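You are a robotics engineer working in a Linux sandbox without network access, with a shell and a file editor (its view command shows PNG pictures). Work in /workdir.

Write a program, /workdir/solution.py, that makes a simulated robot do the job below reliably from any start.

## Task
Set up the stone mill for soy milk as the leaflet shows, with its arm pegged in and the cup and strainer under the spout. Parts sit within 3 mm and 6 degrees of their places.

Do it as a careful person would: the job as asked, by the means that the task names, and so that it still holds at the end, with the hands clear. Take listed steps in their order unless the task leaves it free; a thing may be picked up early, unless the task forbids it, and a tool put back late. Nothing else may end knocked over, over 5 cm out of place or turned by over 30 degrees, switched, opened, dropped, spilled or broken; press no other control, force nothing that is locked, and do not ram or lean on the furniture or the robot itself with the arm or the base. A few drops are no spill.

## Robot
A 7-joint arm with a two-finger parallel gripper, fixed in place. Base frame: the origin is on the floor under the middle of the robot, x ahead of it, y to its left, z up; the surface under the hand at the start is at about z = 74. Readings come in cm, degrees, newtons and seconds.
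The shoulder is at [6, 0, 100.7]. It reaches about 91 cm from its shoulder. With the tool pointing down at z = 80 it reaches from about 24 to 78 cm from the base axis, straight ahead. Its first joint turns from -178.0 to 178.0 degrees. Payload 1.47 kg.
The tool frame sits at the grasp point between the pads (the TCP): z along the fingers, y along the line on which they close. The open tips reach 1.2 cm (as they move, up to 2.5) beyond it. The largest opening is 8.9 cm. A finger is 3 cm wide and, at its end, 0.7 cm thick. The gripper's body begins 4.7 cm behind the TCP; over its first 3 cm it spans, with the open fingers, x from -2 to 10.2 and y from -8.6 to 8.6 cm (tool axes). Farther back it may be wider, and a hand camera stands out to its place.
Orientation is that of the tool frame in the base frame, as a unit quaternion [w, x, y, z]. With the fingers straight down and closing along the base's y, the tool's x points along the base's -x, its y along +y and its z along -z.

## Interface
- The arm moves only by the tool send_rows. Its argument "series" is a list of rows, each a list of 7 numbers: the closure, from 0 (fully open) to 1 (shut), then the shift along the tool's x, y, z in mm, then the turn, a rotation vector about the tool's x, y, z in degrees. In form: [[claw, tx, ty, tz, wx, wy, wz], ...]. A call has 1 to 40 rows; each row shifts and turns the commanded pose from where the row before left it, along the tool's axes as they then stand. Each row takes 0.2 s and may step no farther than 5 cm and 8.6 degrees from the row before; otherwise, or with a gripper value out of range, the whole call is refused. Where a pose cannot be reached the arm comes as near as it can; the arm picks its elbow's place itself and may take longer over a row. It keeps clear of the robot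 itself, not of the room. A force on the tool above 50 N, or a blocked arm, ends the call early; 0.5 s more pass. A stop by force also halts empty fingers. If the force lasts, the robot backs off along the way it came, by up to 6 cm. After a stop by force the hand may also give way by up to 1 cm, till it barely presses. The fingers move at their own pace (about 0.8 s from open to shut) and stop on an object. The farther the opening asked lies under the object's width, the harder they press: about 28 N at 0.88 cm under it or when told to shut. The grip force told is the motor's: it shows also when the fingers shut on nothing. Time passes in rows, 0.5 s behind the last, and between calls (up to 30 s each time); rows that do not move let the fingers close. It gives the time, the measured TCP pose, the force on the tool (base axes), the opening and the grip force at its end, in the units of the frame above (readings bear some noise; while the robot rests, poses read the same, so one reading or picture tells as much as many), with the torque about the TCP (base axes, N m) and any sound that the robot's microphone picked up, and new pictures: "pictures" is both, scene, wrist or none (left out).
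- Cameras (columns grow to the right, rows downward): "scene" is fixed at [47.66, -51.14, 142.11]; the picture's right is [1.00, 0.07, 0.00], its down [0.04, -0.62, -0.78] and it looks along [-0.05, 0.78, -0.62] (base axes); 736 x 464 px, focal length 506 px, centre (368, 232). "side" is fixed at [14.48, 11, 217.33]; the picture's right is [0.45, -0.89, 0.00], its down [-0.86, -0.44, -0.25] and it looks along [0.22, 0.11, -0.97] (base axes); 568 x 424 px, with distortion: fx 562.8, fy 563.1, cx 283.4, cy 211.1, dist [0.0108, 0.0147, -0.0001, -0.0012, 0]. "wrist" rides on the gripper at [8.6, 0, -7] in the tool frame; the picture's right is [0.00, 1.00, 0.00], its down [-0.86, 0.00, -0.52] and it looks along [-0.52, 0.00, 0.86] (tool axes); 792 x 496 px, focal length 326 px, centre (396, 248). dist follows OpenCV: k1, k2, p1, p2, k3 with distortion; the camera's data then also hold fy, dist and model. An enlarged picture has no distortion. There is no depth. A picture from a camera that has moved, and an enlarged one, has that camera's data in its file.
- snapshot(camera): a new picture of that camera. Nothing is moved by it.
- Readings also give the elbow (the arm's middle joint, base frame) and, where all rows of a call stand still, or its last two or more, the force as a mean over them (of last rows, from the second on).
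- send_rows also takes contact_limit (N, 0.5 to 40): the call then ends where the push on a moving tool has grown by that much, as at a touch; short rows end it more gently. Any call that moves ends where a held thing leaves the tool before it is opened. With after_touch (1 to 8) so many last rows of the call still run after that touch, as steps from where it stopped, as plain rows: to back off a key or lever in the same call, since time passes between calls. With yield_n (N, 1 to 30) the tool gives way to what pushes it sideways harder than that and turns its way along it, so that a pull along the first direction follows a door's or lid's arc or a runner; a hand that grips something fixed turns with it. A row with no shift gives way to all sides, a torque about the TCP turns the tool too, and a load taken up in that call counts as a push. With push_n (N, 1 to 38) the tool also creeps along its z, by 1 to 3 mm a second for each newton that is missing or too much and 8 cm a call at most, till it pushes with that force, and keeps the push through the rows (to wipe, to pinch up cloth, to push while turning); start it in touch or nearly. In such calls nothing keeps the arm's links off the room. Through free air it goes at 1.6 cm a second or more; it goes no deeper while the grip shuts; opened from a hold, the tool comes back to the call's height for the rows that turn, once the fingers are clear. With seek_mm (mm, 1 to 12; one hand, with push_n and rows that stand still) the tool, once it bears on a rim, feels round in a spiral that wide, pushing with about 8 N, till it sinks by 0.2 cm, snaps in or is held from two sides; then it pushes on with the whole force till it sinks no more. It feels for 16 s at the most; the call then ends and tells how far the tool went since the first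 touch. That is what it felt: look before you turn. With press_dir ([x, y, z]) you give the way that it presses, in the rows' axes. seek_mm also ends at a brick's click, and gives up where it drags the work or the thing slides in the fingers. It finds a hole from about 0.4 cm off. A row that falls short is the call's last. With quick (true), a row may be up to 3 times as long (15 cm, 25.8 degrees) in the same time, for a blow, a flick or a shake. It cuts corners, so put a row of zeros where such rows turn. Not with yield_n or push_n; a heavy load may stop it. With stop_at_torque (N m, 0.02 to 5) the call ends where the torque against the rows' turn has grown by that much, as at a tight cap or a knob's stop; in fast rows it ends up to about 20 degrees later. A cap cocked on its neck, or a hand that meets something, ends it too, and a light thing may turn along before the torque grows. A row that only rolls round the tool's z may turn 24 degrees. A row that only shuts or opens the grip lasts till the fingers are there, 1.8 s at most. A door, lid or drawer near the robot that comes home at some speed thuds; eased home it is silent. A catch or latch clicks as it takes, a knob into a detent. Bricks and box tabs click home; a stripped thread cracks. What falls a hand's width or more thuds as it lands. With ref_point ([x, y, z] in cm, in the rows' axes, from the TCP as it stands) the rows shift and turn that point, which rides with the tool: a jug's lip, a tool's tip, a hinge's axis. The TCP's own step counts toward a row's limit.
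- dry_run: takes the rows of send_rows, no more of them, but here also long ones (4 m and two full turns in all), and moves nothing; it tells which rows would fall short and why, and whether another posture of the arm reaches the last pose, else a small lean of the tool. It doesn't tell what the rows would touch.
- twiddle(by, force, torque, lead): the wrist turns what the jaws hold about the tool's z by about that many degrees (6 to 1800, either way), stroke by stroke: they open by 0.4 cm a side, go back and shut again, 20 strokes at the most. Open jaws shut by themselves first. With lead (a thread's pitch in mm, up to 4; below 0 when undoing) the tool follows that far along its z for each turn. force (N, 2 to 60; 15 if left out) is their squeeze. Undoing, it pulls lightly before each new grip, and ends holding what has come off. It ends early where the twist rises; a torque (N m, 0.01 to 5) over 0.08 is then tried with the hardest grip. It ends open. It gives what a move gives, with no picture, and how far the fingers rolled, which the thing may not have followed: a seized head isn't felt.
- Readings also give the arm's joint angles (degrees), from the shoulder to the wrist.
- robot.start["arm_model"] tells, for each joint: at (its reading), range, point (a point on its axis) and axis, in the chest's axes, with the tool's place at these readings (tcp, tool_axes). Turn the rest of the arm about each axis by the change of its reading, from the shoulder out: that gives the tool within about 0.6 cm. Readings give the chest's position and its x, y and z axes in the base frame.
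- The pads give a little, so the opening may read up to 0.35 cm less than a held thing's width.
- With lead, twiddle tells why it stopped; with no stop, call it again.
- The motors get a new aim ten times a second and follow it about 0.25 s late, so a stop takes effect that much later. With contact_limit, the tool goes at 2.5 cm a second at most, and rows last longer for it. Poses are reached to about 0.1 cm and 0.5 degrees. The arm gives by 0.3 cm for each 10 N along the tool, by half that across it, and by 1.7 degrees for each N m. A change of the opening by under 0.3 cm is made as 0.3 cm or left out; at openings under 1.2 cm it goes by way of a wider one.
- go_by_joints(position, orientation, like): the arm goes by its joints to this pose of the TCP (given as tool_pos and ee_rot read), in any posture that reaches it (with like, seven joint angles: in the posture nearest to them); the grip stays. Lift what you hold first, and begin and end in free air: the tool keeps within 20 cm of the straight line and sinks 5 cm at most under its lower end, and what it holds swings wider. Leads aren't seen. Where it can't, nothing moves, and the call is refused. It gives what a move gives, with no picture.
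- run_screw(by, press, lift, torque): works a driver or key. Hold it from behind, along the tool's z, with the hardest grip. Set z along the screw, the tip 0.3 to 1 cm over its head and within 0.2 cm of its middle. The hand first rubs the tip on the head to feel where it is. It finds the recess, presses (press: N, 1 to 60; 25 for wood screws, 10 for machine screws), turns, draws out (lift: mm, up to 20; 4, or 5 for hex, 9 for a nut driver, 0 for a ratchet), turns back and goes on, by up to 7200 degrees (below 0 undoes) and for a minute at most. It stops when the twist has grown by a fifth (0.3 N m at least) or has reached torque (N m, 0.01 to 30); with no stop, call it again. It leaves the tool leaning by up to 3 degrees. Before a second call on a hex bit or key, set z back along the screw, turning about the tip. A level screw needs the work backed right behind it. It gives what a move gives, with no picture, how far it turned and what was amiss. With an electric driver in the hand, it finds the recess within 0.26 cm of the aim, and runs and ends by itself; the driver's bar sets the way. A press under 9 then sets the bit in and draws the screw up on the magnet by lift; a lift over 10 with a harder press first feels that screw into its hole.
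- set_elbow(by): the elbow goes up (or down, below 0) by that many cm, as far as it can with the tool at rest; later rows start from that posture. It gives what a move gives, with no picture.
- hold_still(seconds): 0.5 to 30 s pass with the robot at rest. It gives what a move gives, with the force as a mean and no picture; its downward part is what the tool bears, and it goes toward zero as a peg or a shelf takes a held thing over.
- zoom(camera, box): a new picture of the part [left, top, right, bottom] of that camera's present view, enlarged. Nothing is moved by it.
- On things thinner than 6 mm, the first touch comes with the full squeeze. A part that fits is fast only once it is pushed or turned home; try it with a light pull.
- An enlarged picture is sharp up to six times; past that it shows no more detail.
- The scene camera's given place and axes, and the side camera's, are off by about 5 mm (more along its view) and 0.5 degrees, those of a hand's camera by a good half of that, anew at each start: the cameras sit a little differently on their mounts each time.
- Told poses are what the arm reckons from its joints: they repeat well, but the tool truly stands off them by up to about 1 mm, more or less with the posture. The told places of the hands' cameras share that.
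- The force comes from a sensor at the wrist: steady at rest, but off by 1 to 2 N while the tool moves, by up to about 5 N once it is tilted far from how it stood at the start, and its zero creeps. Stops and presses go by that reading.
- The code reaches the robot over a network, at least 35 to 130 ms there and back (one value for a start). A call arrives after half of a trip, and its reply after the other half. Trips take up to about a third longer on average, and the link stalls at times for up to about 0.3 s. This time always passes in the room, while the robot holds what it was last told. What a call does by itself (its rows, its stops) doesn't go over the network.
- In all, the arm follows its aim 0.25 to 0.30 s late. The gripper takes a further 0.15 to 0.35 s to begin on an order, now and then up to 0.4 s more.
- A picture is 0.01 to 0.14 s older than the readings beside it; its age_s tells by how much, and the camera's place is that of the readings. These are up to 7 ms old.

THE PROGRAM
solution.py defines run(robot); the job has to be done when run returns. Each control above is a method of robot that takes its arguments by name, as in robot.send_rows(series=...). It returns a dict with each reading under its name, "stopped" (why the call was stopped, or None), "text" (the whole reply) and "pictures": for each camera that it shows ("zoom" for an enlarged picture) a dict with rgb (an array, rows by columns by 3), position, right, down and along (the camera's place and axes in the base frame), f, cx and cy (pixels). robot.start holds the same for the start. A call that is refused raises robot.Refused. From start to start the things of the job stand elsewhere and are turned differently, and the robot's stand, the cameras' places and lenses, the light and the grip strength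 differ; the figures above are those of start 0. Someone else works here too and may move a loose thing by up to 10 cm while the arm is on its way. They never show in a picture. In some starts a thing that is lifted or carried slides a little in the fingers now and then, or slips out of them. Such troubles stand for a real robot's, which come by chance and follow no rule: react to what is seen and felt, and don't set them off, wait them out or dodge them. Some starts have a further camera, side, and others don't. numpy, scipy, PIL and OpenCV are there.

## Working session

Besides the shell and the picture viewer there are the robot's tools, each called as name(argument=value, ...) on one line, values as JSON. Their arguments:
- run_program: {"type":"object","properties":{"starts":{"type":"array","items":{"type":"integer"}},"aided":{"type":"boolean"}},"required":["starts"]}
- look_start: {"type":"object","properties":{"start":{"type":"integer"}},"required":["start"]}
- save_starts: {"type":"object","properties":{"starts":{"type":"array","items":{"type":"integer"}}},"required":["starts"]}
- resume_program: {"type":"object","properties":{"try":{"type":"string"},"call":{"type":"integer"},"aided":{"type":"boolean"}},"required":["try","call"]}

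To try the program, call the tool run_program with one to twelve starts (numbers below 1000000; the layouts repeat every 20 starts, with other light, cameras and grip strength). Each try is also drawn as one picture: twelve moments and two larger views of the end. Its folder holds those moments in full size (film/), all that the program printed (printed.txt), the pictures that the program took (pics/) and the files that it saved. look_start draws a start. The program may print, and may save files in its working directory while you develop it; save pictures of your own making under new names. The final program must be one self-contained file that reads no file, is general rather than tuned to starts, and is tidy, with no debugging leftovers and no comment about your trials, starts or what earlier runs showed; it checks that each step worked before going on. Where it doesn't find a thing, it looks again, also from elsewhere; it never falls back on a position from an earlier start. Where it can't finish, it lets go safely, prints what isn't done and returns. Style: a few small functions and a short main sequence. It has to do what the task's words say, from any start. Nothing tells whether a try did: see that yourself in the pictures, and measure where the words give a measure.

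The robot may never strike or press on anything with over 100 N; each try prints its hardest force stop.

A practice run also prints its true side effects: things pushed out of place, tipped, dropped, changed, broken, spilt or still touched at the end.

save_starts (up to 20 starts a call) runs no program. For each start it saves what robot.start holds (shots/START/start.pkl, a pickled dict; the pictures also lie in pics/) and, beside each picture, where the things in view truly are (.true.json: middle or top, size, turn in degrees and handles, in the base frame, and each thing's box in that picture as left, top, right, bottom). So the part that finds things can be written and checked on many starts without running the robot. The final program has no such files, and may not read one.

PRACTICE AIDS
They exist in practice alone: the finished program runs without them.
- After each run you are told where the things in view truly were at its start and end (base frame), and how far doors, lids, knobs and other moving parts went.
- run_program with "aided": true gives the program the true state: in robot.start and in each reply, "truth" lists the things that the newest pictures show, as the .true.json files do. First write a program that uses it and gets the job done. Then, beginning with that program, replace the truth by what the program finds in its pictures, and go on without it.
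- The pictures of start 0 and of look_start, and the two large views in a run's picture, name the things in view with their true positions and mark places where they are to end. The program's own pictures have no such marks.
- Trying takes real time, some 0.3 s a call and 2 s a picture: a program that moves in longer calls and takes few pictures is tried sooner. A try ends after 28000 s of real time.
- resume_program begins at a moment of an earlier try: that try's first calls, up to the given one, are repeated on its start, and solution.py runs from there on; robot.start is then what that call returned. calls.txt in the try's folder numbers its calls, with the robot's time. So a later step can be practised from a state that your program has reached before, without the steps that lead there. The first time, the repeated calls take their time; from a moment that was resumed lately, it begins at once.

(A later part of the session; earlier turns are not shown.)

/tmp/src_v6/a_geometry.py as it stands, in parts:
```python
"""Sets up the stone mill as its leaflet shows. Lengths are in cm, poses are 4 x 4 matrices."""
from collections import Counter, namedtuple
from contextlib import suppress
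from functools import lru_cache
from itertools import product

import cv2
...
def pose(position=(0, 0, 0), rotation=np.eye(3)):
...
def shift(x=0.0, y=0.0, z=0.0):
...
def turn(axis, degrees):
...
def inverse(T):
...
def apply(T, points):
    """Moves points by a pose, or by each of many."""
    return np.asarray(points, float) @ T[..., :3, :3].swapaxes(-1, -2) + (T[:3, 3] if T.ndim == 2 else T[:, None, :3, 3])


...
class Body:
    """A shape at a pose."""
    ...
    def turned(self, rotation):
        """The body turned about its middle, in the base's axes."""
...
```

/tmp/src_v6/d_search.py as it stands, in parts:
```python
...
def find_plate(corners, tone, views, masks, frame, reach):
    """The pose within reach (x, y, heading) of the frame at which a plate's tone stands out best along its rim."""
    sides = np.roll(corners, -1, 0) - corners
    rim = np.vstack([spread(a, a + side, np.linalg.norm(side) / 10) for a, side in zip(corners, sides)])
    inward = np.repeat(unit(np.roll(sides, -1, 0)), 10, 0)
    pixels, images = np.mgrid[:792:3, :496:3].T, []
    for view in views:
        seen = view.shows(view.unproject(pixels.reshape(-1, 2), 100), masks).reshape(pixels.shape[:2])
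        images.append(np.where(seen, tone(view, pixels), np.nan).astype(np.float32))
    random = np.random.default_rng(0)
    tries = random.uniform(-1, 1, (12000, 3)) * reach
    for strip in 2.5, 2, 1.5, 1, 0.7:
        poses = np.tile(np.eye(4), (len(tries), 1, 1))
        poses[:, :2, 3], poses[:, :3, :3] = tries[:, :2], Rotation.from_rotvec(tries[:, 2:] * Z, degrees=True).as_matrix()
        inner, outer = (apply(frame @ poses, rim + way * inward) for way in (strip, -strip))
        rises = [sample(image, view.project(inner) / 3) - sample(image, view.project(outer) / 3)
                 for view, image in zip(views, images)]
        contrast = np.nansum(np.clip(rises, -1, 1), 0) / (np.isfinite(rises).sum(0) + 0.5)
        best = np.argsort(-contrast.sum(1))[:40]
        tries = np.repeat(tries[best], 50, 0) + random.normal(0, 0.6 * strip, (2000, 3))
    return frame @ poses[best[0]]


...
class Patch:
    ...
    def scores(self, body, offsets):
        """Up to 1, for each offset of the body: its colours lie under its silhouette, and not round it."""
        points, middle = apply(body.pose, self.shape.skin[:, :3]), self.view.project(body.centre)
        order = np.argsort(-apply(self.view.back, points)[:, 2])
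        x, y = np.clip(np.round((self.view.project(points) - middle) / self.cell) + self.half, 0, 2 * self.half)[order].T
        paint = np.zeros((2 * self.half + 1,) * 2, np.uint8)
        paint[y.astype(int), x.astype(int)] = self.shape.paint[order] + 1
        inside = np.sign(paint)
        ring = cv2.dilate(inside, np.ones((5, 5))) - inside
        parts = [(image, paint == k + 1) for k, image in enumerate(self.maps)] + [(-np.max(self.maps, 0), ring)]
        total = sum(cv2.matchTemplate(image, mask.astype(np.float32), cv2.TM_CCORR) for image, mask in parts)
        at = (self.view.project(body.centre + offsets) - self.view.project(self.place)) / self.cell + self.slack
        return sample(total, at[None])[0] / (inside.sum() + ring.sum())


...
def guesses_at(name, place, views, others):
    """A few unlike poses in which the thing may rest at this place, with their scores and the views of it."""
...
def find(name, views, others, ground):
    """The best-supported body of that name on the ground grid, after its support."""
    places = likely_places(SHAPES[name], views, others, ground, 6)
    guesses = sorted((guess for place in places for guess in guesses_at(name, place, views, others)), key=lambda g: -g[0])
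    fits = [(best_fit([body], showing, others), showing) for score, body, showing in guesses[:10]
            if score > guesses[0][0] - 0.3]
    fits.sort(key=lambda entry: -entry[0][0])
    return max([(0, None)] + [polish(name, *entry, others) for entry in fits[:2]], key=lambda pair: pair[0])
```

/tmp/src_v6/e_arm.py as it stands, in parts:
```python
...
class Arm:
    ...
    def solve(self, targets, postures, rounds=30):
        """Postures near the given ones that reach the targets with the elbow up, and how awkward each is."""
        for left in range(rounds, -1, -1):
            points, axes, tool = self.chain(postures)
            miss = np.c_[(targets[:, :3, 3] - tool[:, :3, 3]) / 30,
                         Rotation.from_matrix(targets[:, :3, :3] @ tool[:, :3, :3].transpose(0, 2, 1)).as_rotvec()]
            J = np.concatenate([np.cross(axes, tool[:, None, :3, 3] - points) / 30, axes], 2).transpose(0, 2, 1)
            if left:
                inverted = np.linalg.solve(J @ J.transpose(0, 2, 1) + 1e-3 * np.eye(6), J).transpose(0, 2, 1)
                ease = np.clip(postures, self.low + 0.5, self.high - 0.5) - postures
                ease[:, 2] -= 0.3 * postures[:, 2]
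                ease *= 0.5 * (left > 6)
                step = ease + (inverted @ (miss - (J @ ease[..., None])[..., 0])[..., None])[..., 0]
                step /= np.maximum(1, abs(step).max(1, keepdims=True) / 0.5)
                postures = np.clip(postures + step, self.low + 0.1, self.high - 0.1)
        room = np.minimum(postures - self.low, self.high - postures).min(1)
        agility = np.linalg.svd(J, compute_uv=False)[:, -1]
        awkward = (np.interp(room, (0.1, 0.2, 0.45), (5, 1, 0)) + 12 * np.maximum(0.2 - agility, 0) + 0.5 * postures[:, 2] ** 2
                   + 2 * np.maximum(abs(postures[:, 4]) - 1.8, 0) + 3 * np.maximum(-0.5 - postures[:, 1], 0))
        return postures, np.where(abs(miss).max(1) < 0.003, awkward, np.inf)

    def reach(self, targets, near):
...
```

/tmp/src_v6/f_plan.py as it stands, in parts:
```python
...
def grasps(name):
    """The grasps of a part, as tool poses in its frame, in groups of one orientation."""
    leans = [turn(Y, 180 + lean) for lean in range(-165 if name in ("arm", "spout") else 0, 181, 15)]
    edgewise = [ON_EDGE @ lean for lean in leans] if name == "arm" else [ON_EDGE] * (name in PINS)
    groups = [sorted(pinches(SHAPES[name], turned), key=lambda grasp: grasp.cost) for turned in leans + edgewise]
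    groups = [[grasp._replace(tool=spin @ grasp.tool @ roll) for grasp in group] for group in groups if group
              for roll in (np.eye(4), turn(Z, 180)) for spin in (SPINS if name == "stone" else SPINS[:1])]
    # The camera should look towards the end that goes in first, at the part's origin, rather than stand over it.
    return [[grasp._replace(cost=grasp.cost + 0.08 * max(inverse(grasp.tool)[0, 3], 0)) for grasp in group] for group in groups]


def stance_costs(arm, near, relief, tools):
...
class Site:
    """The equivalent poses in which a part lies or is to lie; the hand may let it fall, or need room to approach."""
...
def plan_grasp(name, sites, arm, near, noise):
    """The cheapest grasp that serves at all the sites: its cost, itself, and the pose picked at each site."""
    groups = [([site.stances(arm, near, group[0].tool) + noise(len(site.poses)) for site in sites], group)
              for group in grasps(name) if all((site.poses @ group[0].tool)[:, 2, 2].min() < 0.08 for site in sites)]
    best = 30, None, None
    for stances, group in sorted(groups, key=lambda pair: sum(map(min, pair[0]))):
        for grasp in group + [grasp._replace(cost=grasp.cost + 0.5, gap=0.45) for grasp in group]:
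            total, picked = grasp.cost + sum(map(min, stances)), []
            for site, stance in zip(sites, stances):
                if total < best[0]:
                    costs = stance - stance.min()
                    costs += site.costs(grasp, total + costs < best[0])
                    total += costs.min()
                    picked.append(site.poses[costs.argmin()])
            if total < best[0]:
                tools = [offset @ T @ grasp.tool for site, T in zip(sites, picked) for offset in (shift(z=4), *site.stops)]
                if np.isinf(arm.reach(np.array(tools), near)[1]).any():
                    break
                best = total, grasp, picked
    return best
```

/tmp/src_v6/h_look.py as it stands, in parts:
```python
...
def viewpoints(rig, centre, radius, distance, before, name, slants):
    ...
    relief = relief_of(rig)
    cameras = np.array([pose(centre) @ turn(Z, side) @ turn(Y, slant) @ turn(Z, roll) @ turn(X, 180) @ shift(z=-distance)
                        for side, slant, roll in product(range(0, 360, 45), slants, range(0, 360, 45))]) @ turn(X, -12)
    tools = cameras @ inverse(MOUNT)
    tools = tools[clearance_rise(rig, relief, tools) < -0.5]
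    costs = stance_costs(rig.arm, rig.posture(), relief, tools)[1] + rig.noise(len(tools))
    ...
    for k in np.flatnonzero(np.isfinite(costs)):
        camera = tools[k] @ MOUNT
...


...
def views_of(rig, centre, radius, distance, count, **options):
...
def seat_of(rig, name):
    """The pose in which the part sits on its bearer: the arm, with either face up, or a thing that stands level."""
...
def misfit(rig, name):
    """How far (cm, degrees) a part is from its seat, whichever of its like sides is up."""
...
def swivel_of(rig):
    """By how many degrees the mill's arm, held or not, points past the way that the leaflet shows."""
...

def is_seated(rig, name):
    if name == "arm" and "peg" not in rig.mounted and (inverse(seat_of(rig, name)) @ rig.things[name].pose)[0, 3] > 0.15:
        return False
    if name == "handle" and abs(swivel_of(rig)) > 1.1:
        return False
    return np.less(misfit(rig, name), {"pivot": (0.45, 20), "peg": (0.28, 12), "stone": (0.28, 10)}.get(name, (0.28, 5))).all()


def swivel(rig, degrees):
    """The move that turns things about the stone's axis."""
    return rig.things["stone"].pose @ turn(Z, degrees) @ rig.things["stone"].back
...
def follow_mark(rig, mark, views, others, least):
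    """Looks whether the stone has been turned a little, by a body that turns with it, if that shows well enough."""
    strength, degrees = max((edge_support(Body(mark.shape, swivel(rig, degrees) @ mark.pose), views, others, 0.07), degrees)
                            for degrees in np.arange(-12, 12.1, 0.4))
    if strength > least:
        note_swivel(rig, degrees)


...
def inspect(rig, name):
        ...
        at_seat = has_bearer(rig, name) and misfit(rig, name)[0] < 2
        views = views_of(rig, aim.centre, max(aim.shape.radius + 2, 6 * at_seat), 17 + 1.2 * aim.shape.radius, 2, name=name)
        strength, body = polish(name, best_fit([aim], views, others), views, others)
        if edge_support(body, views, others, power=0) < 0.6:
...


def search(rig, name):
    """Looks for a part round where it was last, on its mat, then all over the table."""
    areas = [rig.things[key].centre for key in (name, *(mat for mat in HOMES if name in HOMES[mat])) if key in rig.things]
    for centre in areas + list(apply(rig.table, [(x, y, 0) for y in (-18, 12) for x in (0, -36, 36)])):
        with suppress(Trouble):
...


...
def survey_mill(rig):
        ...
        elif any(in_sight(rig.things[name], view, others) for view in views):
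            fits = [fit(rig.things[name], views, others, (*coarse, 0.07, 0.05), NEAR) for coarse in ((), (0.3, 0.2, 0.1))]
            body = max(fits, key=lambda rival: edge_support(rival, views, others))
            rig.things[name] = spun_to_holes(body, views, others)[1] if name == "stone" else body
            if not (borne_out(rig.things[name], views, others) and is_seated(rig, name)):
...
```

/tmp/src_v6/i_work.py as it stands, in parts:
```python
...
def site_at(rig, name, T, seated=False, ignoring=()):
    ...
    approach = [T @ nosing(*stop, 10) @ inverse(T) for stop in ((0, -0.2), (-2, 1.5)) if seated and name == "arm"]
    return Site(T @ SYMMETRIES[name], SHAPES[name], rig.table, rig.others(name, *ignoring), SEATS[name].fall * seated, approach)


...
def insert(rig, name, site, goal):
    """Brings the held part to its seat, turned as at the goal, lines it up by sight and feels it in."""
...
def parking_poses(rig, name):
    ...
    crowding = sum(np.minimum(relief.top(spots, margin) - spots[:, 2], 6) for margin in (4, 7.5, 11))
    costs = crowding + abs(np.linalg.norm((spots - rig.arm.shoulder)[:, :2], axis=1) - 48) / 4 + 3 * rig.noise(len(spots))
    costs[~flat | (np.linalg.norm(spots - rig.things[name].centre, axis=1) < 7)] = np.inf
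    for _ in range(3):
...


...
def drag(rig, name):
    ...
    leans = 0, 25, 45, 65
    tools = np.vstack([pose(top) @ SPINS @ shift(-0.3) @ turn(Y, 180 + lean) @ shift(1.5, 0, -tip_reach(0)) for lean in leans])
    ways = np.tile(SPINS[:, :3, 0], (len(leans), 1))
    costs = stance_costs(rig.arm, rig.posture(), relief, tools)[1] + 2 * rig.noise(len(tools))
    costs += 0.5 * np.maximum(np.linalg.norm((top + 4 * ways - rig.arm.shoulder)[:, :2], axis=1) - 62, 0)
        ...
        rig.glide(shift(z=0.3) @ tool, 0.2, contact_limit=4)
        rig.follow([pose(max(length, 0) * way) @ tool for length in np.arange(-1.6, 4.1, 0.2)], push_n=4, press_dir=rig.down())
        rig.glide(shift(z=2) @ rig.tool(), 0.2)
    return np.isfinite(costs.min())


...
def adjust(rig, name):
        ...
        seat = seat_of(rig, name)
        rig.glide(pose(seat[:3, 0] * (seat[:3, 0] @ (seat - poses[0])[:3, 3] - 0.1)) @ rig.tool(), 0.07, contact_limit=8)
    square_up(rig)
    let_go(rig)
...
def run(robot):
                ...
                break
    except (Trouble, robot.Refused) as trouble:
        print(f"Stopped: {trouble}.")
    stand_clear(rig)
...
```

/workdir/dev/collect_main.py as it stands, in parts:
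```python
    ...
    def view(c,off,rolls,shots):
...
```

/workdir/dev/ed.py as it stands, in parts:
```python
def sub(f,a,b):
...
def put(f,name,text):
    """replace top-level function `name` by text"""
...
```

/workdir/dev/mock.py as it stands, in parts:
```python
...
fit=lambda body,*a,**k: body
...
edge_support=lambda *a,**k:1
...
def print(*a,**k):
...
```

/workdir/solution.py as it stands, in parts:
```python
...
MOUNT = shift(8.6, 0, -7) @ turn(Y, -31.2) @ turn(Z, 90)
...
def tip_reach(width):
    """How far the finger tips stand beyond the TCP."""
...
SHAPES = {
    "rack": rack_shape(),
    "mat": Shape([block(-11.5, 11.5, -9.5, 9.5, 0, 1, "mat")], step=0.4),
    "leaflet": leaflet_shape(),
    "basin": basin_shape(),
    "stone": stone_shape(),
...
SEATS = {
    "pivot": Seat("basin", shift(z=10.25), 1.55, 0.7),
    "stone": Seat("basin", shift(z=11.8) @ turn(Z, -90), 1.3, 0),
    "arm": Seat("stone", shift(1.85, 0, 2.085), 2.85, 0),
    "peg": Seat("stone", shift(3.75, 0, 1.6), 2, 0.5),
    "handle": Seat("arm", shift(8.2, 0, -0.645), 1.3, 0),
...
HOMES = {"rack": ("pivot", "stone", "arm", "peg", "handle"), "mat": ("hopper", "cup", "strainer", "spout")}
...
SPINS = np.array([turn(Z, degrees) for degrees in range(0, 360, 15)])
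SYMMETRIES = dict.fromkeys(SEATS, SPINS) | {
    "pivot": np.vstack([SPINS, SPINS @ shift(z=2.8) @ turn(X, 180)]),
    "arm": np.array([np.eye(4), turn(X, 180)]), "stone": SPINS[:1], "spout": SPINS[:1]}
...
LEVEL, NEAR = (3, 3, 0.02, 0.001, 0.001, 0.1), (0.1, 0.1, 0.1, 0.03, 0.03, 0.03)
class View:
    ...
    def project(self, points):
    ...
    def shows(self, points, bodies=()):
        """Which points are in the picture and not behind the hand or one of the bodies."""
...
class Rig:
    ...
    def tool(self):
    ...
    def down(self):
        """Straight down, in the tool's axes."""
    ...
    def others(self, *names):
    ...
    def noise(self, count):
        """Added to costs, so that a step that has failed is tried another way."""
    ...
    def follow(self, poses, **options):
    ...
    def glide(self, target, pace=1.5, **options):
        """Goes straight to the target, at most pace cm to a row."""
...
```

```bash
cd /workdir; python3 - <<'E'
import sys; sys.path.insert(0,'dev')
from ed import *
sub('a_geometry.py','''"""Sets up the stone mill as its leaflet shows. Lengths are in cm, poses are 4 x 4 matrices."""''',
'''"""Sets up the stone mill as its leaflet shows.

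Each thing has a model that is fitted to the wrist camera's pictures. Part by part, the robot plans a grasp that serves
both where the part lies and at its seat, measures it in the fingers, feels it in, and looks whether it sits.
Lengths are in cm, poses are 4 x 4 matrices. The main sequence is at the end.
"""''')
sub('a_geometry.py','''    return np.asarray(points, float) @ T[..., :3, :3].swapaxes(-1, -2) + (T[:3, 3] if T.ndim == 2 else T[:, None, :3, 3])
''','''    offset = T[:3, 3] if T.ndim == 2 else T[:, None, :3, 3]
    return np.asarray(points, float) @ T[..., :3, :3].swapaxes(-1, -2) + offset
''')
sub('d_search.py','''        poses[:, :2, 3], poses[:, :3, :3] = tries[:, :2], Rotation.from_rotvec(tries[:, 2:] * Z, degrees=True).as_matrix()
''','''        poses[:, :2, 3] = tries[:, :2]
        poses[:, :3, :3] = Rotation.from_rotvec(tries[:, 2:] * Z, degrees=True).as_matrix()
''')
sub('d_search.py','''        x, y = np.clip(np.round((self.view.project(points) - middle) / self.cell) + self.half, 0, 2 * self.half)[order].T
''','''        cells = np.round((self.view.project(points) - middle) / self.cell)
        x, y = np.clip(cells + self.half, 0, 2 * self.half)[order].T
''')
sub('d_search.py','''    guesses = sorted((guess for place in places for guess in guesses_at(name, place, views, others)), key=lambda g: -g[0])
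''','''    guesses = [guess for place in places for guess in guesses_at(name, place, views, others)]
    guesses.sort(key=lambda guess: -guess[0])
''')
sub('e_arm.py','''        awkward = (np.interp(room, (0.1, 0.2, 0.45), (5, 1, 0)) + 12 * np.maximum(0.2 - agility, 0) + 0.5 * postures[:, 2] ** 2
                   + 2 * np.maximum(abs(postures[:, 4]) - 1.8, 0) + 3 * np.maximum(-0.5 - postures[:, 1], 0))
''','''        awkward = (np.interp(room, (0.1, 0.2, 0.45), (5, 1, 0)) + 12 * np.maximum(0.2 - agility, 0)
                   + 0.5 * postures[:, 2] ** 2 + 2 * np.maximum(abs(postures[:, 4]) - 1.8, 0)
                   + 3 * np.maximum(-0.5 - postures[:, 1], 0))
''')
sub('f_plan.py','''    return [[grasp._replace(cost=grasp.cost + 0.08 * max(inverse(grasp.tool)[0, 3], 0)) for grasp in group] for group in groups]
''','''    return [[grasp._replace(cost=grasp.cost + 0.08 * max(inverse(grasp.tool)[0, 3], 0)) for grasp in group]
            for group in groups]
''')
sub('f_plan.py','''                tools = [offset @ T @ grasp.tool for site, T in zip(sites, picked) for offset in (shift(z=4), *site.stops)]
''','''                tools = [offset @ T @ grasp.tool
                         for site, T in zip(sites, picked) for offset in (shift(z=4), *site.stops)]
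''')
sub('h_look.py','''    cameras = np.array([pose(centre) @ turn(Z, side) @ turn(Y, slant) @ turn(Z, roll) @ turn(X, 180) @ shift(z=-distance)
                        for side, slant, roll in product(range(0, 360, 45), slants, range(0, 360, 45))]) @ turn(X, -12)
    tools = cameras @ inverse(MOUNT)
''','''    aims = np.array([pose(centre) @ turn(Z, side) @ turn(Y, slant) @ turn(Z, roll) @ turn(X, 180)
                     for side, slant, roll in product(range(0, 360, 45), slants, range(0, 360, 45))])
    tools = aims @ shift(z=-distance) @ turn(X, -12) @ inverse(MOUNT)
''')
put('h_look.py','is_seated','''
def is_seated(rig, name):
    jutting = (inverse(seat_of(rig, name)) @ rig.things[name].pose)[0, 3]
    if name == "arm" and "peg" not in rig.mounted and jutting > 0.15:
        return False
    if name == "handle" and abs(swivel_of(rig)) > 1.1:
        return False
    limits = {"pivot": (0.45, 20), "peg": (0.28, 12), "stone": (0.28, 10)}.get(name, (0.28, 5))
    return np.less(misfit(rig, name), limits).all()
''')
sub('h_look.py','''    strength, degrees = max((edge_support(Body(mark.shape, swivel(rig, degrees) @ mark.pose), views, others, 0.07), degrees)
                            for degrees in np.arange(-12, 12.1, 0.4))
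''','''    turned = {degrees: Body(mark.shape, swivel(rig, degrees) @ mark.pose) for degrees in np.arange(-12, 12.1, 0.4)}
    strength, degrees = max((edge_support(body, views, others, 0.07), degrees) for degrees, body in turned.items())
''')
sub('h_look.py','''        views = views_of(rig, aim.centre, max(aim.shape.radius + 2, 6 * at_seat), 17 + 1.2 * aim.shape.radius, 2, name=name)
''','''        radius, distance = max(aim.shape.radius + 2, 6 * at_seat), 17 + 1.2 * aim.shape.radius
        views = views_of(rig, aim.centre, radius, distance, 2, name=name)
''')
sub('h_look.py','''    areas = [rig.things[key].centre for key in (name, *(mat for mat in HOMES if name in HOMES[mat])) if key in rig.things]
''','''    homes = [mat for mat in HOMES if name in HOMES[mat]]
    areas = [rig.things[key].centre for key in (name, *homes) if key in rig.things]
''')
sub('h_look.py','''            fits = [fit(rig.things[name], views, others, (*coarse, 0.07, 0.05), NEAR) for coarse in ((), (0.3, 0.2, 0.1))]
''','''            fits = [fit(rig.things[name], views, others, (*coarse, 0.07, 0.05), NEAR)
                    for coarse in ((), (0.3, 0.2, 0.1))]
''')
sub('i_work.py','''    return Site(T @ SYMMETRIES[name], SHAPES[name], rig.table, rig.others(name, *ignoring), SEATS[name].fall * seated, approach)
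''','''    others, fall = rig.others(name, *ignoring), SEATS[name].fall * seated
    return Site(T @ SYMMETRIES[name], SHAPES[name], rig.table, others, fall, approach)
''')
sub('i_work.py','''    costs = crowding + abs(np.linalg.norm((spots - rig.arm.shoulder)[:, :2], axis=1) - 48) / 4 + 3 * rig.noise(len(spots))
''','''    reach = np.linalg.norm((spots - rig.arm.shoulder)[:, :2], axis=1)
    costs = crowding + abs(reach - 48) / 4 + 3 * rig.noise(len(spots))
''')
sub('i_work.py','''    tools = np.vstack([pose(top) @ SPINS @ shift(-0.3) @ turn(Y, 180 + lean) @ shift(1.5, 0, -tip_reach(0)) for lean in leans])
''','''    tools = np.vstack([pose(top) @ SPINS @ shift(-0.3) @ turn(Y, 180 + lean) @ shift(1.5, 0, -tip_reach(0))
                       for lean in leans])
''')
sub('i_work.py','''        rig.follow([pose(max(length, 0) * way) @ tool for length in np.arange(-1.6, 4.1, 0.2)], push_n=4, press_dir=rig.down())
''','''        stroke = [pose(max(length, 0) * way) @ tool for length in np.arange(-1.6, 4.1, 0.2)]
        rig.follow(stroke, push_n=4, press_dir=rig.down())
''')
sub('i_work.py','''        rig.glide(pose(seat[:3, 0] * (seat[:3, 0] @ (seat - poses[0])[:3, 3] - 0.1)) @ rig.tool(), 0.07, contact_limit=8)
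''','''        jutting = seat[:3, 0] @ (poses[0] - seat)[:3, 3]
        rig.glide(pose(-(jutting + 0.1) * seat[:3, 0]) @ rig.tool(), 0.07, contact_limit=8)
''')
sub('i_work.py','''    except (Trouble, robot.Refused) as trouble:
        print(f"Stopped: {trouble}.")''','''    except Exception as trouble:
        print(f"Stopped: {trouble!r}.")''')
E
python3 dev/build.py; awk 'length>120{print NR": "$0}' solution.py; python3 dev/mock.py 7 & python3 dev/mock.py 13; wait
```

```text
1854 lines
7 | 55s 245 calls
13 | 64s 282 calls | peg ['4.71'] [] | cup ['30.00', '1.46', '1.98', '1.66', '1.60'] ['PARKED cup']
```

```bash
cd /workdir; cp -r src /tmp/src_v7; python3 dev/build.py; grep -c "_log\|truth" solution.py; md5sum solution.py; ls runs/021_start237 | grep -v "^[ov][0-9]"
```

```text
1854 lines
0
e669d87f2094e5850bd6008e2aee55fe  solution.py
calls.txt
film
film.png
log.txt
pics
printed.txt
solution.py
state_arm.pkl
state_cup.pkl
state_handle.pkl
state_hopper.pkl
state_peg.pkl
state_pivot.pkl
state_spout.pkl
state_stone.pkl
state_strainer.pkl
```

run_program(starts=[507,522,541,565,589,611,634,655,678,696])

```text
start 507: the program ran to its end; ended at 1070 s after 574 calls; force stops 0; side effects: none; picture: runs/022_start507/film.png
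truly, at the start (base frame, cm): stone mill basin middle [43.3, 43.1, 79.9], turned 35.0 degrees; brass pivot middle [12.2, 67.3, 76.4], turned 34.0 degrees; top millstone middle [34.8, 61.7, 77.3], turned -169.0 degrees; mill arm middle [16.0, 60.0, 75.7], turned 44.0 degrees; locking peg middle [27.9, 67.3, 76.2], turned 47.0 degrees; mill handle middle [10.2, 71.0, 77.6], turned 66.0 degrees; bean hopper middle [57.6, 32.4, 77.4], turned -173.0 degrees; soy milk cup middle [74.8, 19.2, 77.2], turned 138.0 degrees; pulp strainer middle [63.7, 10.1, 76.7], turned 94.0 degrees; bamboo spout middle [55.2, 15.3, 76.2], turned 154.0 degrees; green draining board middle [60.9, 22.8, 74.5], turned -38.0 degrees
truly, at the end (base frame, cm): stone mill basin middle [43.3, 43.1, 79.9], turned 35.0 degrees; brass pivot middle [39.7, 40.6, 85.6], turned -26.0 degrees; top millstone middle [39.7, 40.7, 88.3], turned -55.0 degrees; mill arm middle [43.5, 35.2, 87.7], turned -55.0 degrees; locking peg middle [41.9, 37.6, 89.5], turned -24.0 degrees; mill handle middle [45.4, 32.4, 90.6], turned 37.0 degrees; bean hopper middle [39.7, 40.6, 91.7], turned -149.0 degrees; soy milk cup middle [51.1, 48.6, 78.2], turned 166.0 degrees; pulp strainer middle [51.1, 48.6, 80.3], turned 84.0 degrees; bamboo spout middle [47.4, 46.0, 84.3], turned 35.0 degrees; green draining board middle [60.9, 22.8, 74.5], turned -38.0 degrees
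The mill is set up.

start 522: the program ran to its end; ended at 895 s after 499 calls; force stops 0; side effects: none; picture: runs/022_start522/film.png
truly, at the start (base frame, cm): stone mill basin middle [44.7, 32.1, 79.9], turned 63.0 degrees; brass pivot middle [28.1, 63.5, 74.6], turned 50.0 degrees; top millstone middle [30.3, 49.9, 77.5], turned -141.0 degrees; mill arm middle [17.7, 47.2, 75.7], turned -103.0 degrees; locking peg middle [19.1, 63.0, 76.2], turned -8.0 degrees; mill handle middle [31.8, 61.8, 75.4], turned 130.0 degrees; bean hopper middle [59.2, 18.0, 77.4], turned 84.0 degrees; soy milk cup middle [75.1, 10.4, 77.6], turned -83.0 degrees; pulp strainer middle [61.6, 1.5, 76.7], turned 59.0 degrees; bamboo spout middle [55.7, 9.4, 76.2], turned -6.0 degrees; green draining board middle [24.4, 51.6, 75.2], turned -51.0 degrees
truly, at the end (base frame, cm): stone mill basin middle [44.7, 32.1, 79.9], turned 63.0 degrees; brass pivot middle [42.7, 28.3, 85.6], turned -178.0 degrees; top millstone middle [42.7, 28.3, 88.3], turned -28.0 degrees; mill arm middle [48.5, 25.3, 87.7], turned -28.0 degrees; locking peg middle [45.9, 26.5, 89.5], turned -138.0 degrees; mill handle middle [51.5, 23.6, 90.6], turned 48.0 degrees; bean hopper middle [42.7, 28.4, 91.7], turned 86.0 degrees; soy milk cup middle [49.0, 40.4, 78.2], turned -155.0 degrees; pulp strainer middle [49.1, 40.3, 80.3], turned 107.0 degrees; bamboo spout middle [47.1, 36.6, 84.3], turned 63.0 degrees; green draining board middle [66.3, 8.8, 74.5], turned -41.0 degrees
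The mill is set up.

start 541: the program ran to its end; ended at 813 s after 460 calls; force stops 0; side effects: none; picture: runs/022_start541/film.png
truly, at the start (base frame, cm): stone mill basin middle [43.9, -13.3, 79.9], turned -153.0 degrees; brass pivot middle [49.4, 28.4, 75.4], turned 37.0 degrees; top millstone middle [47.3, 13.4, 77.3], turned 156.0 degrees; mill arm middle [38.7, 27.5, 75.7], turned 50.0 degrees; locking peg middle [30.8, 8.0, 76.2], turned 31.0 degrees; mill handle middle [29.2, 16.6, 78.6], turned 48.0 degrees; bean hopper middle [52.4, -33.7, 76.3], turned 140.0 degrees; soy milk cup middle [47.1, -48.5, 77.6], turned 7.0 degrees; pulp strainer middle [33.3, -52.0, 76.7], turned 162.0 degrees; bamboo spout middle [34.4, -35.3, 76.2], turned -143.0 degrees; green draining board middle [37.3, 18.7, 75.2], turned -103.0 degrees
truly, at the end (base frame, cm): stone mill basin middle [44.0, -13.3, 79.9], turned -153.0 degrees; brass pivot middle [47.9, -11.3, 85.6], turned -16.0 degrees; top millstone middle [47.9, -11.4, 88.3], turned 118.0 degrees; mill arm middle [44.8, -5.5, 87.7], turned 118.0 degrees; locking peg middle [46.1, -8.0, 89.5], turned -2.0 degrees; mill handle middle [43.2, -2.3, 90.6], turned 16.0 degrees; bean hopper middle [47.9, -11.4, 91.7], turned -123.0 degrees; soy milk cup middle [35.5, -17.5, 78.2], turned -71.0 degrees; pulp strainer middle [35.6, -17.6, 80.3], turned 85.0 degrees; bamboo spout middle [39.5, -15.5, 84.3], turned -152.0 degrees; green draining board middle [38.3, -42.2, 74.5], turned -90.0 degrees
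The mill is set up.

start 565: the program ran to its end; ended at 1204 s after 641 calls; force stops 0; side effects: none; picture: runs/022_start565/film.png
truly, at the start (base frame, cm): stone mill basin middle [52.2, -7.3, 79.9], turned 3.0 degrees; brass pivot middle [44.4, 18.0, 76.4], turned -50.0 degrees; top millstone middle [54.3, 13.5, 77.3], turned -24.0 degrees; mill arm middle [46.6, 29.2, 76.1], turned -134.0 degrees; locking peg middle [35.2, 30.9, 74.6], turned -25.0 degrees; mill handle middle [43.1, 13.4, 78.6], turned 139.0 degrees; bean hopper middle [55.3, -35.5, 76.3], turned -103.0 degrees; soy milk cup middle [51.4, -49.7, 77.6], turned 103.0 degrees; pulp strainer middle [33.5, -44.4, 76.3], turned 113.0 degrees; bamboo spout middle [37.2, -31.8, 76.2], turned 127.0 degrees
truly, at the end (base frame, cm): stone mill basin middle [52.2, -7.3, 79.9], turned 3.0 degrees; brass pivot middle [47.8, -7.4, 85.6], turned -37.0 degrees; top millstone middle [47.8, -7.4, 88.3], turned -86.0 degrees; mill arm middle [48.2, -14.0, 87.7], turned -87.0 degrees; locking peg middle [48.1, -11.0, 89.5], turned -116.0 degrees; mill handle middle [48.3, -17.5, 90.6], turned 97.0 degrees; bean hopper middle [47.7, -7.4, 91.7], turned -147.0 degrees; soy milk cup middle [61.5, -6.8, 78.2], turned 33.0 degrees; pulp strainer middle [61.5, -6.7, 80.3], turned 168.0 degrees; bamboo spout middle [57.3, -7.0, 84.3], turned 3.0 degrees; stone mill leaflet middle [81.0, -4.4, 87.3], turned -98.0 degrees
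The mill is set up.

start 589: the program ran to its end; ended at 1175 s after 626 calls; force stops 0; side effects: none; picture: runs/022_start589/film.png
truly, at the start (base frame, cm): stone mill basin middle [53.0, 37.9, 79.9], turned 27.0 degrees; brass pivot middle [8.3, 53.6, 75.4], turned 28.0 degrees; top millstone middle [29.2, 42.9, 77.5], turned -70.0 degrees; mill arm middle [15.8, 47.4, 75.7], turned -6.0 degrees; locking peg middle [18.7, 63.2, 75.6], turned -33.0 degrees; mill handle middle [22.8, 61.1, 78.6], turned -33.0 degrees; bean hopper middle [62.7, 21.4, 77.4], turned 57.0 degrees; soy milk cup middle [73.2, 13.4, 77.6], turned 116.0 degrees; pulp strainer middle [62.1, 5.5, 76.7], turned 28.0 degrees; bamboo spout middle [71.3, 0.0, 75.9], turned -134.0 degrees; green draining board middle [65.9, 12.1, 74.5], turned -47.0 degrees
truly, at the end (base frame, cm): stone mill basin middle [53.0, 37.9, 79.9], turned 27.0 degrees; brass pivot middle [49.2, 36.0, 85.6], turned 87.0 degrees; top millstone middle [49.2, 36.1, 88.3], turned -63.0 degrees; mill arm middle [52.2, 30.2, 87.7], turned -62.0 degrees; locking peg middle [50.8, 32.8, 89.5], turned -170.0 degrees; mill handle middle [53.7, 27.1, 90.6], turned -65.0 degrees; bean hopper middle [49.2, 36.1, 91.7], turned 87.0 degrees; soy milk cup middle [61.4, 42.3, 78.2], turned 7.0 degrees; pulp strainer middle [61.4, 42.3, 80.3], turned 25.0 degrees; bamboo spout middle [57.5, 40.1, 84.3], turned 27.0 degrees; green draining board middle [65.9, 12.2, 74.5], turned -47.0 degrees
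The mill is set up.

start 611: the program ran to its end; ended at 995 s after 576 calls; force stops 0; side effects: none; picture: runs/022_start611/film.png
truly, at the start (base frame, cm): stone mill basin middle [40.9, 35.2, 79.9], turned -115.0 degrees; brass pivot middle [12.1, 57.1, 76.4], turned 58.0 degrees; top millstone middle [28.8, 50.8, 77.5], turned 146.0 degrees; mill arm middle [20.7, 60.3, 76.1], turned 5.0 degrees; locking peg middle [5.6, 54.6, 75.6], turned 123.0 degrees; mill handle middle [19.6, 40.2, 78.6], turned -129.0 degrees; bean hopper middle [57.0, 19.4, 77.4], turned -106.0 degrees; soy milk cup middle [64.5, 5.3, 77.6], turned -47.0 degrees; pulp strainer middle [58.6, -1.0, 76.7], turned 83.0 degrees; bamboo spout middle [51.2, 12.5, 76.2], turned -48.0 degrees; green draining board middle [18.6, 52.8, 75.2], turned -53.0 degrees
truly, at the end (base frame, cm): stone mill basin middle [40.9, 35.2, 79.9], turned -115.0 degrees; brass pivot middle [42.8, 39.1, 85.6], turned 32.0 degrees; top millstone middle [42.9, 39.1, 88.3], turned 155.0 degrees; mill arm middle [36.9, 41.9, 87.7], turned 155.0 degrees; locking peg middle [39.6, 40.7, 89.5], turned 80.0 degrees; mill handle middle [33.8, 43.3, 90.6], turned -139.0 degrees; bean hopper middle [42.9, 39.1, 91.7], turned -106.0 degrees; soy milk cup middle [36.9, 26.7, 78.2], turned -162.0 degrees; pulp strainer middle [37.0, 26.8, 80.3], turned 39.0 degrees; bamboo spout middle [38.8, 30.7, 84.3], turned -115.0 degrees; green draining board middle [18.6, 52.8, 75.2], turned -53.0 degrees
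The mill is set up.

start 634: the program ran to its end; ended at 1354 s after 708 calls; force stops 0; side effects: none; picture: runs/022_start634/film.png
truly, at the start (base frame, cm): stone mill basin middle [49.5, 3.4, 79.9], turned 20.0 degrees; brass pivot middle [32.2, 40.4, 76.4], turned 126.0 degrees; top millstone middle [48.9, 26.4, 77.5], turned 13.0 degrees; mill arm middle [31.8, 33.9, 75.7], turned 33.0 degrees; locking peg middle [37.8, 46.1, 75.6], turned -131.0 degrees; mill handle middle [27.1, 26.5, 75.1], turned 84.0 degrees; bean hopper middle [45.2, -18.3, 77.4], turned -173.0 degrees; soy milk cup middle [45.9, -28.3, 77.6], turned -111.0 degrees; pulp strainer middle [32.1, -35.4, 76.7], turned -116.0 degrees; bamboo spout middle [34.5, -17.8, 76.2], turned 28.0 degrees; green draining board middle [39.9, -26.0, 74.5], turned -84.0 degrees
truly, at the end (base frame, cm): stone mill basin middle [49.5, 3.4, 79.9], turned 20.0 degrees; brass pivot middle [45.4, 2.0, 85.6], turned 67.0 degrees; top millstone middle [45.4, 2.1, 88.3], turned -70.0 degrees; mill arm middle [47.7, -4.1, 87.7], turned -70.0 degrees; locking peg middle [46.7, -1.4, 89.5], turned 170.0 degrees; mill handle middle [48.9, -7.4, 90.6], turned -145.0 degrees; bean hopper middle [45.4, 2.1, 91.7], turned -152.0 degrees; soy milk cup middle [58.4, 6.7, 78.2], turned -31.0 degrees; pulp strainer middle [58.4, 6.8, 80.3], turned -100.0 degrees; bamboo spout middle [54.4, 5.1, 84.3], turned 20.0 degrees; green draining board middle [39.9, -26.0, 74.5], turned -84.0 degrees
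The mill is set up.

start 655: the program ran to its end; ended at 1351 s after 694 calls; force stops 0; side effects: none; picture: runs/022_start655/film.png
truly, at the start (base frame, cm): stone mill basin middle [51.1, 6.9, 79.9], turned 15.0 degrees; brass pivot middle [33.2, 34.2, 74.6], turned 94.0 degrees; top millstone middle [49.3, 33.0, 77.5], turned 153.0 degrees; mill arm middle [52.4, 48.0, 74.7], turned 125.0 degrees; locking peg middle [35.6, 46.7, 75.6], turned 75.0 degrees; mill handle middle [37.9, 29.4, 78.6], turned -158.0 degrees; bean hopper middle [49.5, -13.5, 77.4], turned -114.0 degrees; soy milk cup middle [48.9, -24.7, 77.6], turned 167.0 degrees; pulp strainer middle [38.7, -31.8, 76.7], turned -114.0 degrees; bamboo spout middle [36.6, -13.6, 76.2], turned 142.0 degrees; green draining board middle [43.6, 37.7, 75.2], turned -68.0 degrees
truly, at the end (base frame, cm): stone mill basin middle [51.1, 6.9, 79.9], turned 15.0 degrees; brass pivot middle [46.9, 5.8, 85.6], turned -14.0 degrees; top millstone middle [46.9, 5.9, 88.3], turned -75.0 degrees; mill arm middle [48.7, -0.5, 87.7], turned -74.0 degrees; locking peg middle [48.0, 2.3, 89.5], turned 45.0 degrees; mill handle middle [49.6, -3.8, 90.6], turned 158.0 degrees; bean hopper middle [47.0, 5.9, 91.7], turned -68.0 degrees; soy milk cup middle [60.1, 9.4, 78.2], turned -133.0 degrees; pulp strainer middle [60.2, 9.5, 80.3], turned -71.0 degrees; bamboo spout middle [56.0, 8.3, 84.3], turned 16.0 degrees
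The mill is set up.

start 678: the program ran to its end; ended at 925 s after 500 calls; force stops 0; side effects: none; picture: runs/022_start678/film.png
truly, at the start (base frame, cm): stone mill basin middle [44.8, 36.3, 79.9], turned -153.0 degrees; brass pivot middle [12.3, 58.1, 76.4], turned 138.0 degrees; top millstone middle [28.6, 56.3, 77.5], turned -51.0 degrees; mill arm middle [21.8, 72.0, 74.7], turned -36.0 degrees; locking peg middle [15.4, 52.5, 75.6], turned -130.0 degrees; mill handle middle [31.4, 48.2, 75.1], turned -116.0 degrees; bean hopper middle [58.1, 20.5, 77.4], turned -21.0 degrees; soy milk cup middle [69.9, 9.0, 77.6], turned 32.0 degrees; pulp strainer middle [59.0, 3.9, 76.7], turned 168.0 degrees; bamboo spout middle [50.8, 16.9, 76.2], turned 121.0 degrees; green draining board middle [63.6, 13.6, 74.5], turned -56.0 degrees
truly, at the end (base frame, cm): stone mill basin middle [44.8, 36.3, 79.9], turned -153.0 degrees; brass pivot middle [48.7, 38.3, 85.6], turned 87.0 degrees; top millstone middle [48.7, 38.2, 88.3], turned 117.0 degrees; mill arm middle [45.7, 44.1, 87.7], turned 117.0 degrees; locking peg middle [47.1, 41.5, 89.5], turned 57.0 degrees; mill handle middle [44.1, 47.1, 90.6], turned -135.0 degrees; bean hopper middle [48.8, 38.2, 91.7], turned 27.0 degrees; soy milk cup middle [36.5, 32.1, 78.2], turned -155.0 degrees; pulp strainer middle [36.4, 32.1, 80.3], turned -63.0 degrees; bamboo spout middle [40.3, 34.0, 84.3], turned -154.0 degrees; green draining board middle [63.6, 13.6, 74.5], turned -56.0 degrees
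The mill is set up.

start 696: the program ran to its end; ended at 929 s after 503 calls; force stops 0; side effects: none; picture: runs/022_start696/film.png
truly, at the start (base frame, cm): stone mill basin middle [52.9, 37.8, 79.9], turned -54.0 degrees; brass pivot middle [28.7, 45.9, 76.4], turned -178.0 degrees; top millstone middle [36.4, 53.6, 77.5], turned 28.0 degrees; mill arm middle [19.1, 47.3, 75.7], turned 138.0 degrees; locking peg middle [17.8, 58.3, 75.6], turned 79.0 degrees; mill handle middle [27.3, 61.4, 78.6], turned -80.0 degrees; bean hopper middle [69.3, 21.1, 77.4], turned -3.0 degrees; soy milk cup middle [77.8, 12.2, 77.6], turned -31.0 degrees; pulp strainer middle [70.1, 2.2, 76.7], turned -48.0 degrees; bamboo spout middle [60.1, 9.1, 76.2], turned -100.0 degrees; green draining board middle [25.6, 52.9, 75.2], turned -37.0 degrees; green draining board middle [67.0, 12.3, 74.5], turned -48.0 degrees
truly, at the end (base frame, cm): stone mill basin middle [52.9, 37.8, 79.9], turned -54.0 degrees; brass pivot middle [50.3, 41.4, 85.6], turned 155.0 degrees; top millstone middle [50.3, 41.4, 88.3], turned -144.0 degrees; mill arm middle [45.0, 37.4, 87.7], turned -144.0 degrees; locking peg middle [47.3, 39.2, 89.5], turned -174.0 degrees; mill handle middle [42.2, 35.5, 90.6], turned -104.0 degrees; bean hopper middle [50.3, 41.4, 91.7], turned 38.0 degrees; soy milk cup middle [58.5, 30.2, 78.2], turned 51.0 degrees; pulp strainer middle [58.5, 30.2, 80.3], turned -73.0 degrees; bamboo spout middle [62.0, 11.8, 76.2], turned 101.0 degrees; green draining board middle [67.0, 12.3, 74.5], turned -48.0 degrees
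Stopped: Trouble('the spout could not be put in place').
Not seen in place: spout.
```

```bash
cd /workdir; tail -n 60 runs/022_start696/calls.txt | awk '{printf "%s ", $0; if(NR%4==0) print ""}'; cat runs/022_start696/printed.txt; ls runs/022_start696/pics | tail -12
```

```text
444 788.6 s send_rows 445 791.8 s send_rows 446 795.8 s send_rows 447 797.8 s send_rows 
448 798.9 s hold_still 449 798.9 s zoom 450 804.0 s send_rows 451 808.5 s send_rows 
452 809.6 s hold_still 453 810.8 s send_rows 454 812.6 s send_rows 455 814.4 s send_rows 
456 815.4 s send_rows 457 816.8 s go_by_joints 458 817.9 s hold_still 459 817.9 s zoom 
460 820.0 s go_by_joints 461 821.6 s go_by_joints 462 823.1 s go_by_joints 463 824.2 s hold_still 
464 824.2 s zoom 465 838.2 s go_by_joints 466 839.2 s hold_still 467 839.3 s zoom 
468 841.2 s go_by_joints 469 842.6 s go_by_joints 470 843.7 s hold_still 471 843.7 s zoom 
472 858.2 s go_by_joints 473 859.2 s hold_still 474 859.3 s zoom 475 861.3 s go_by_joints 
476 862.7 s go_by_joints 477 863.8 s hold_still 478 863.8 s zoom 479 880.1 s send_rows 
480 882.0 s go_by_joints 481 884.4 s go_by_joints 482 885.3 s go_by_joints 483 886.3 s send_rows 
484 887.3 s hold_still 485 887.4 s zoom 486 889.2 s send_rows 487 891.0 s send_rows 
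488 892.9 s send_rows 489 894.5 s send_rows 490 896.2 s send_rows 491 897.3 s send_rows 
492 901.1 s send_rows 493 904.1 s send_rows 494 907.1 s send_rows 495 911.3 s send_rows 
496 912.3 s send_rows 497 913.3 s hold_still 498 913.4 s zoom 499 920.2 s send_rows 
500 924.8 s send_rows 501 925.9 s hold_still 502 927.3 s send_rows 503 929.1 s send_rows 
Stopped: Trouble('the spout could not be put in place').
Not seen in place: spout.
510_zoom.json
510_zoom.png
514_zoom.json
514_zoom.png
517_zoom.json
517_zoom.png
522_zoom.json
522_zoom.png
529_zoom.json
529_zoom.png
543_zoom.json
543_zoom.png
```

View /workdir/runs/022_start696/film.png

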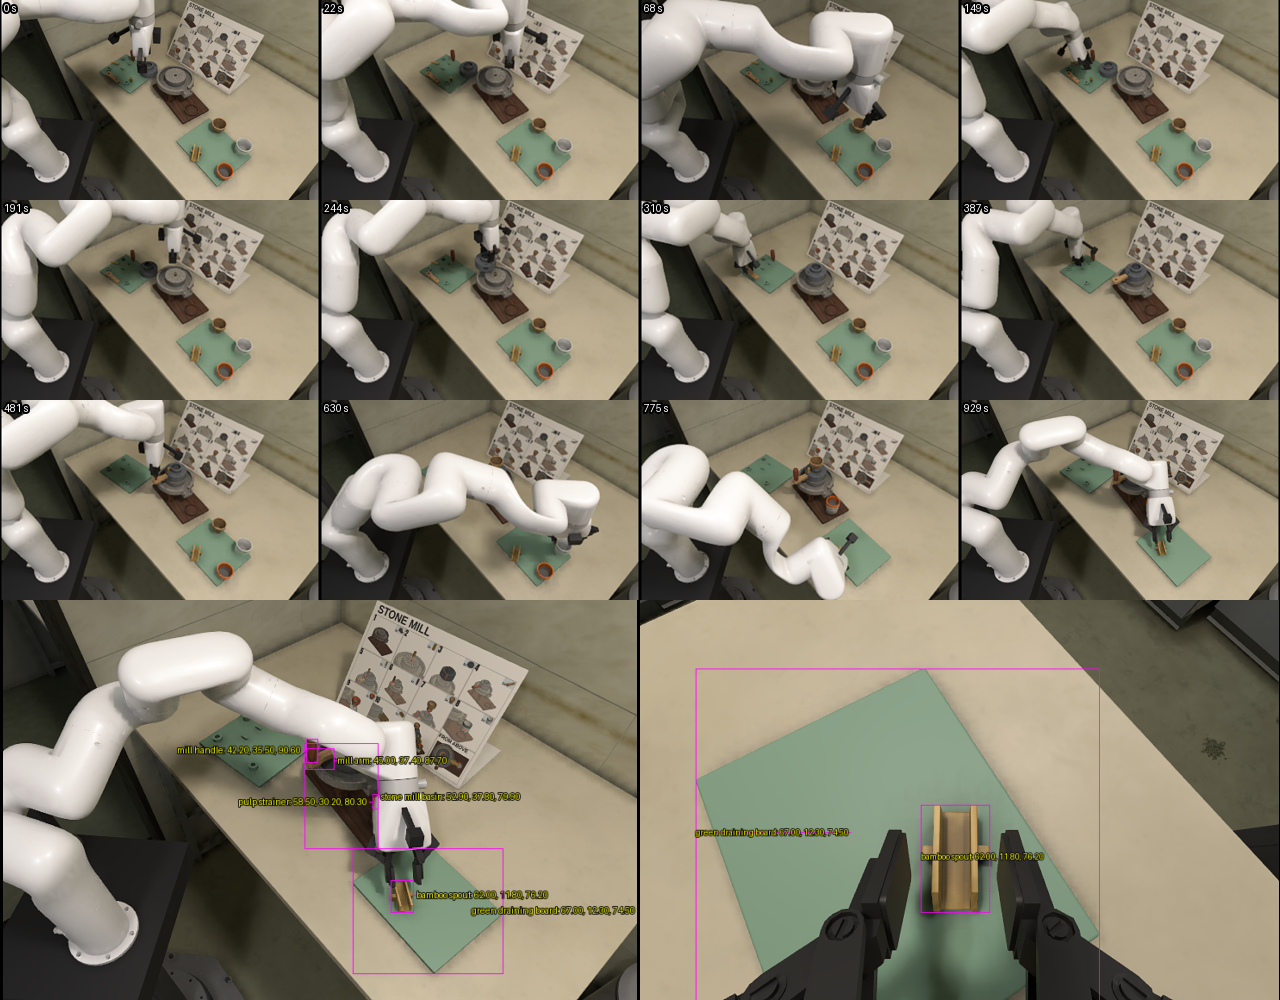

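```bash
cd /workdir; python3 dev/build.py trace
```

```text
1974 lines
```

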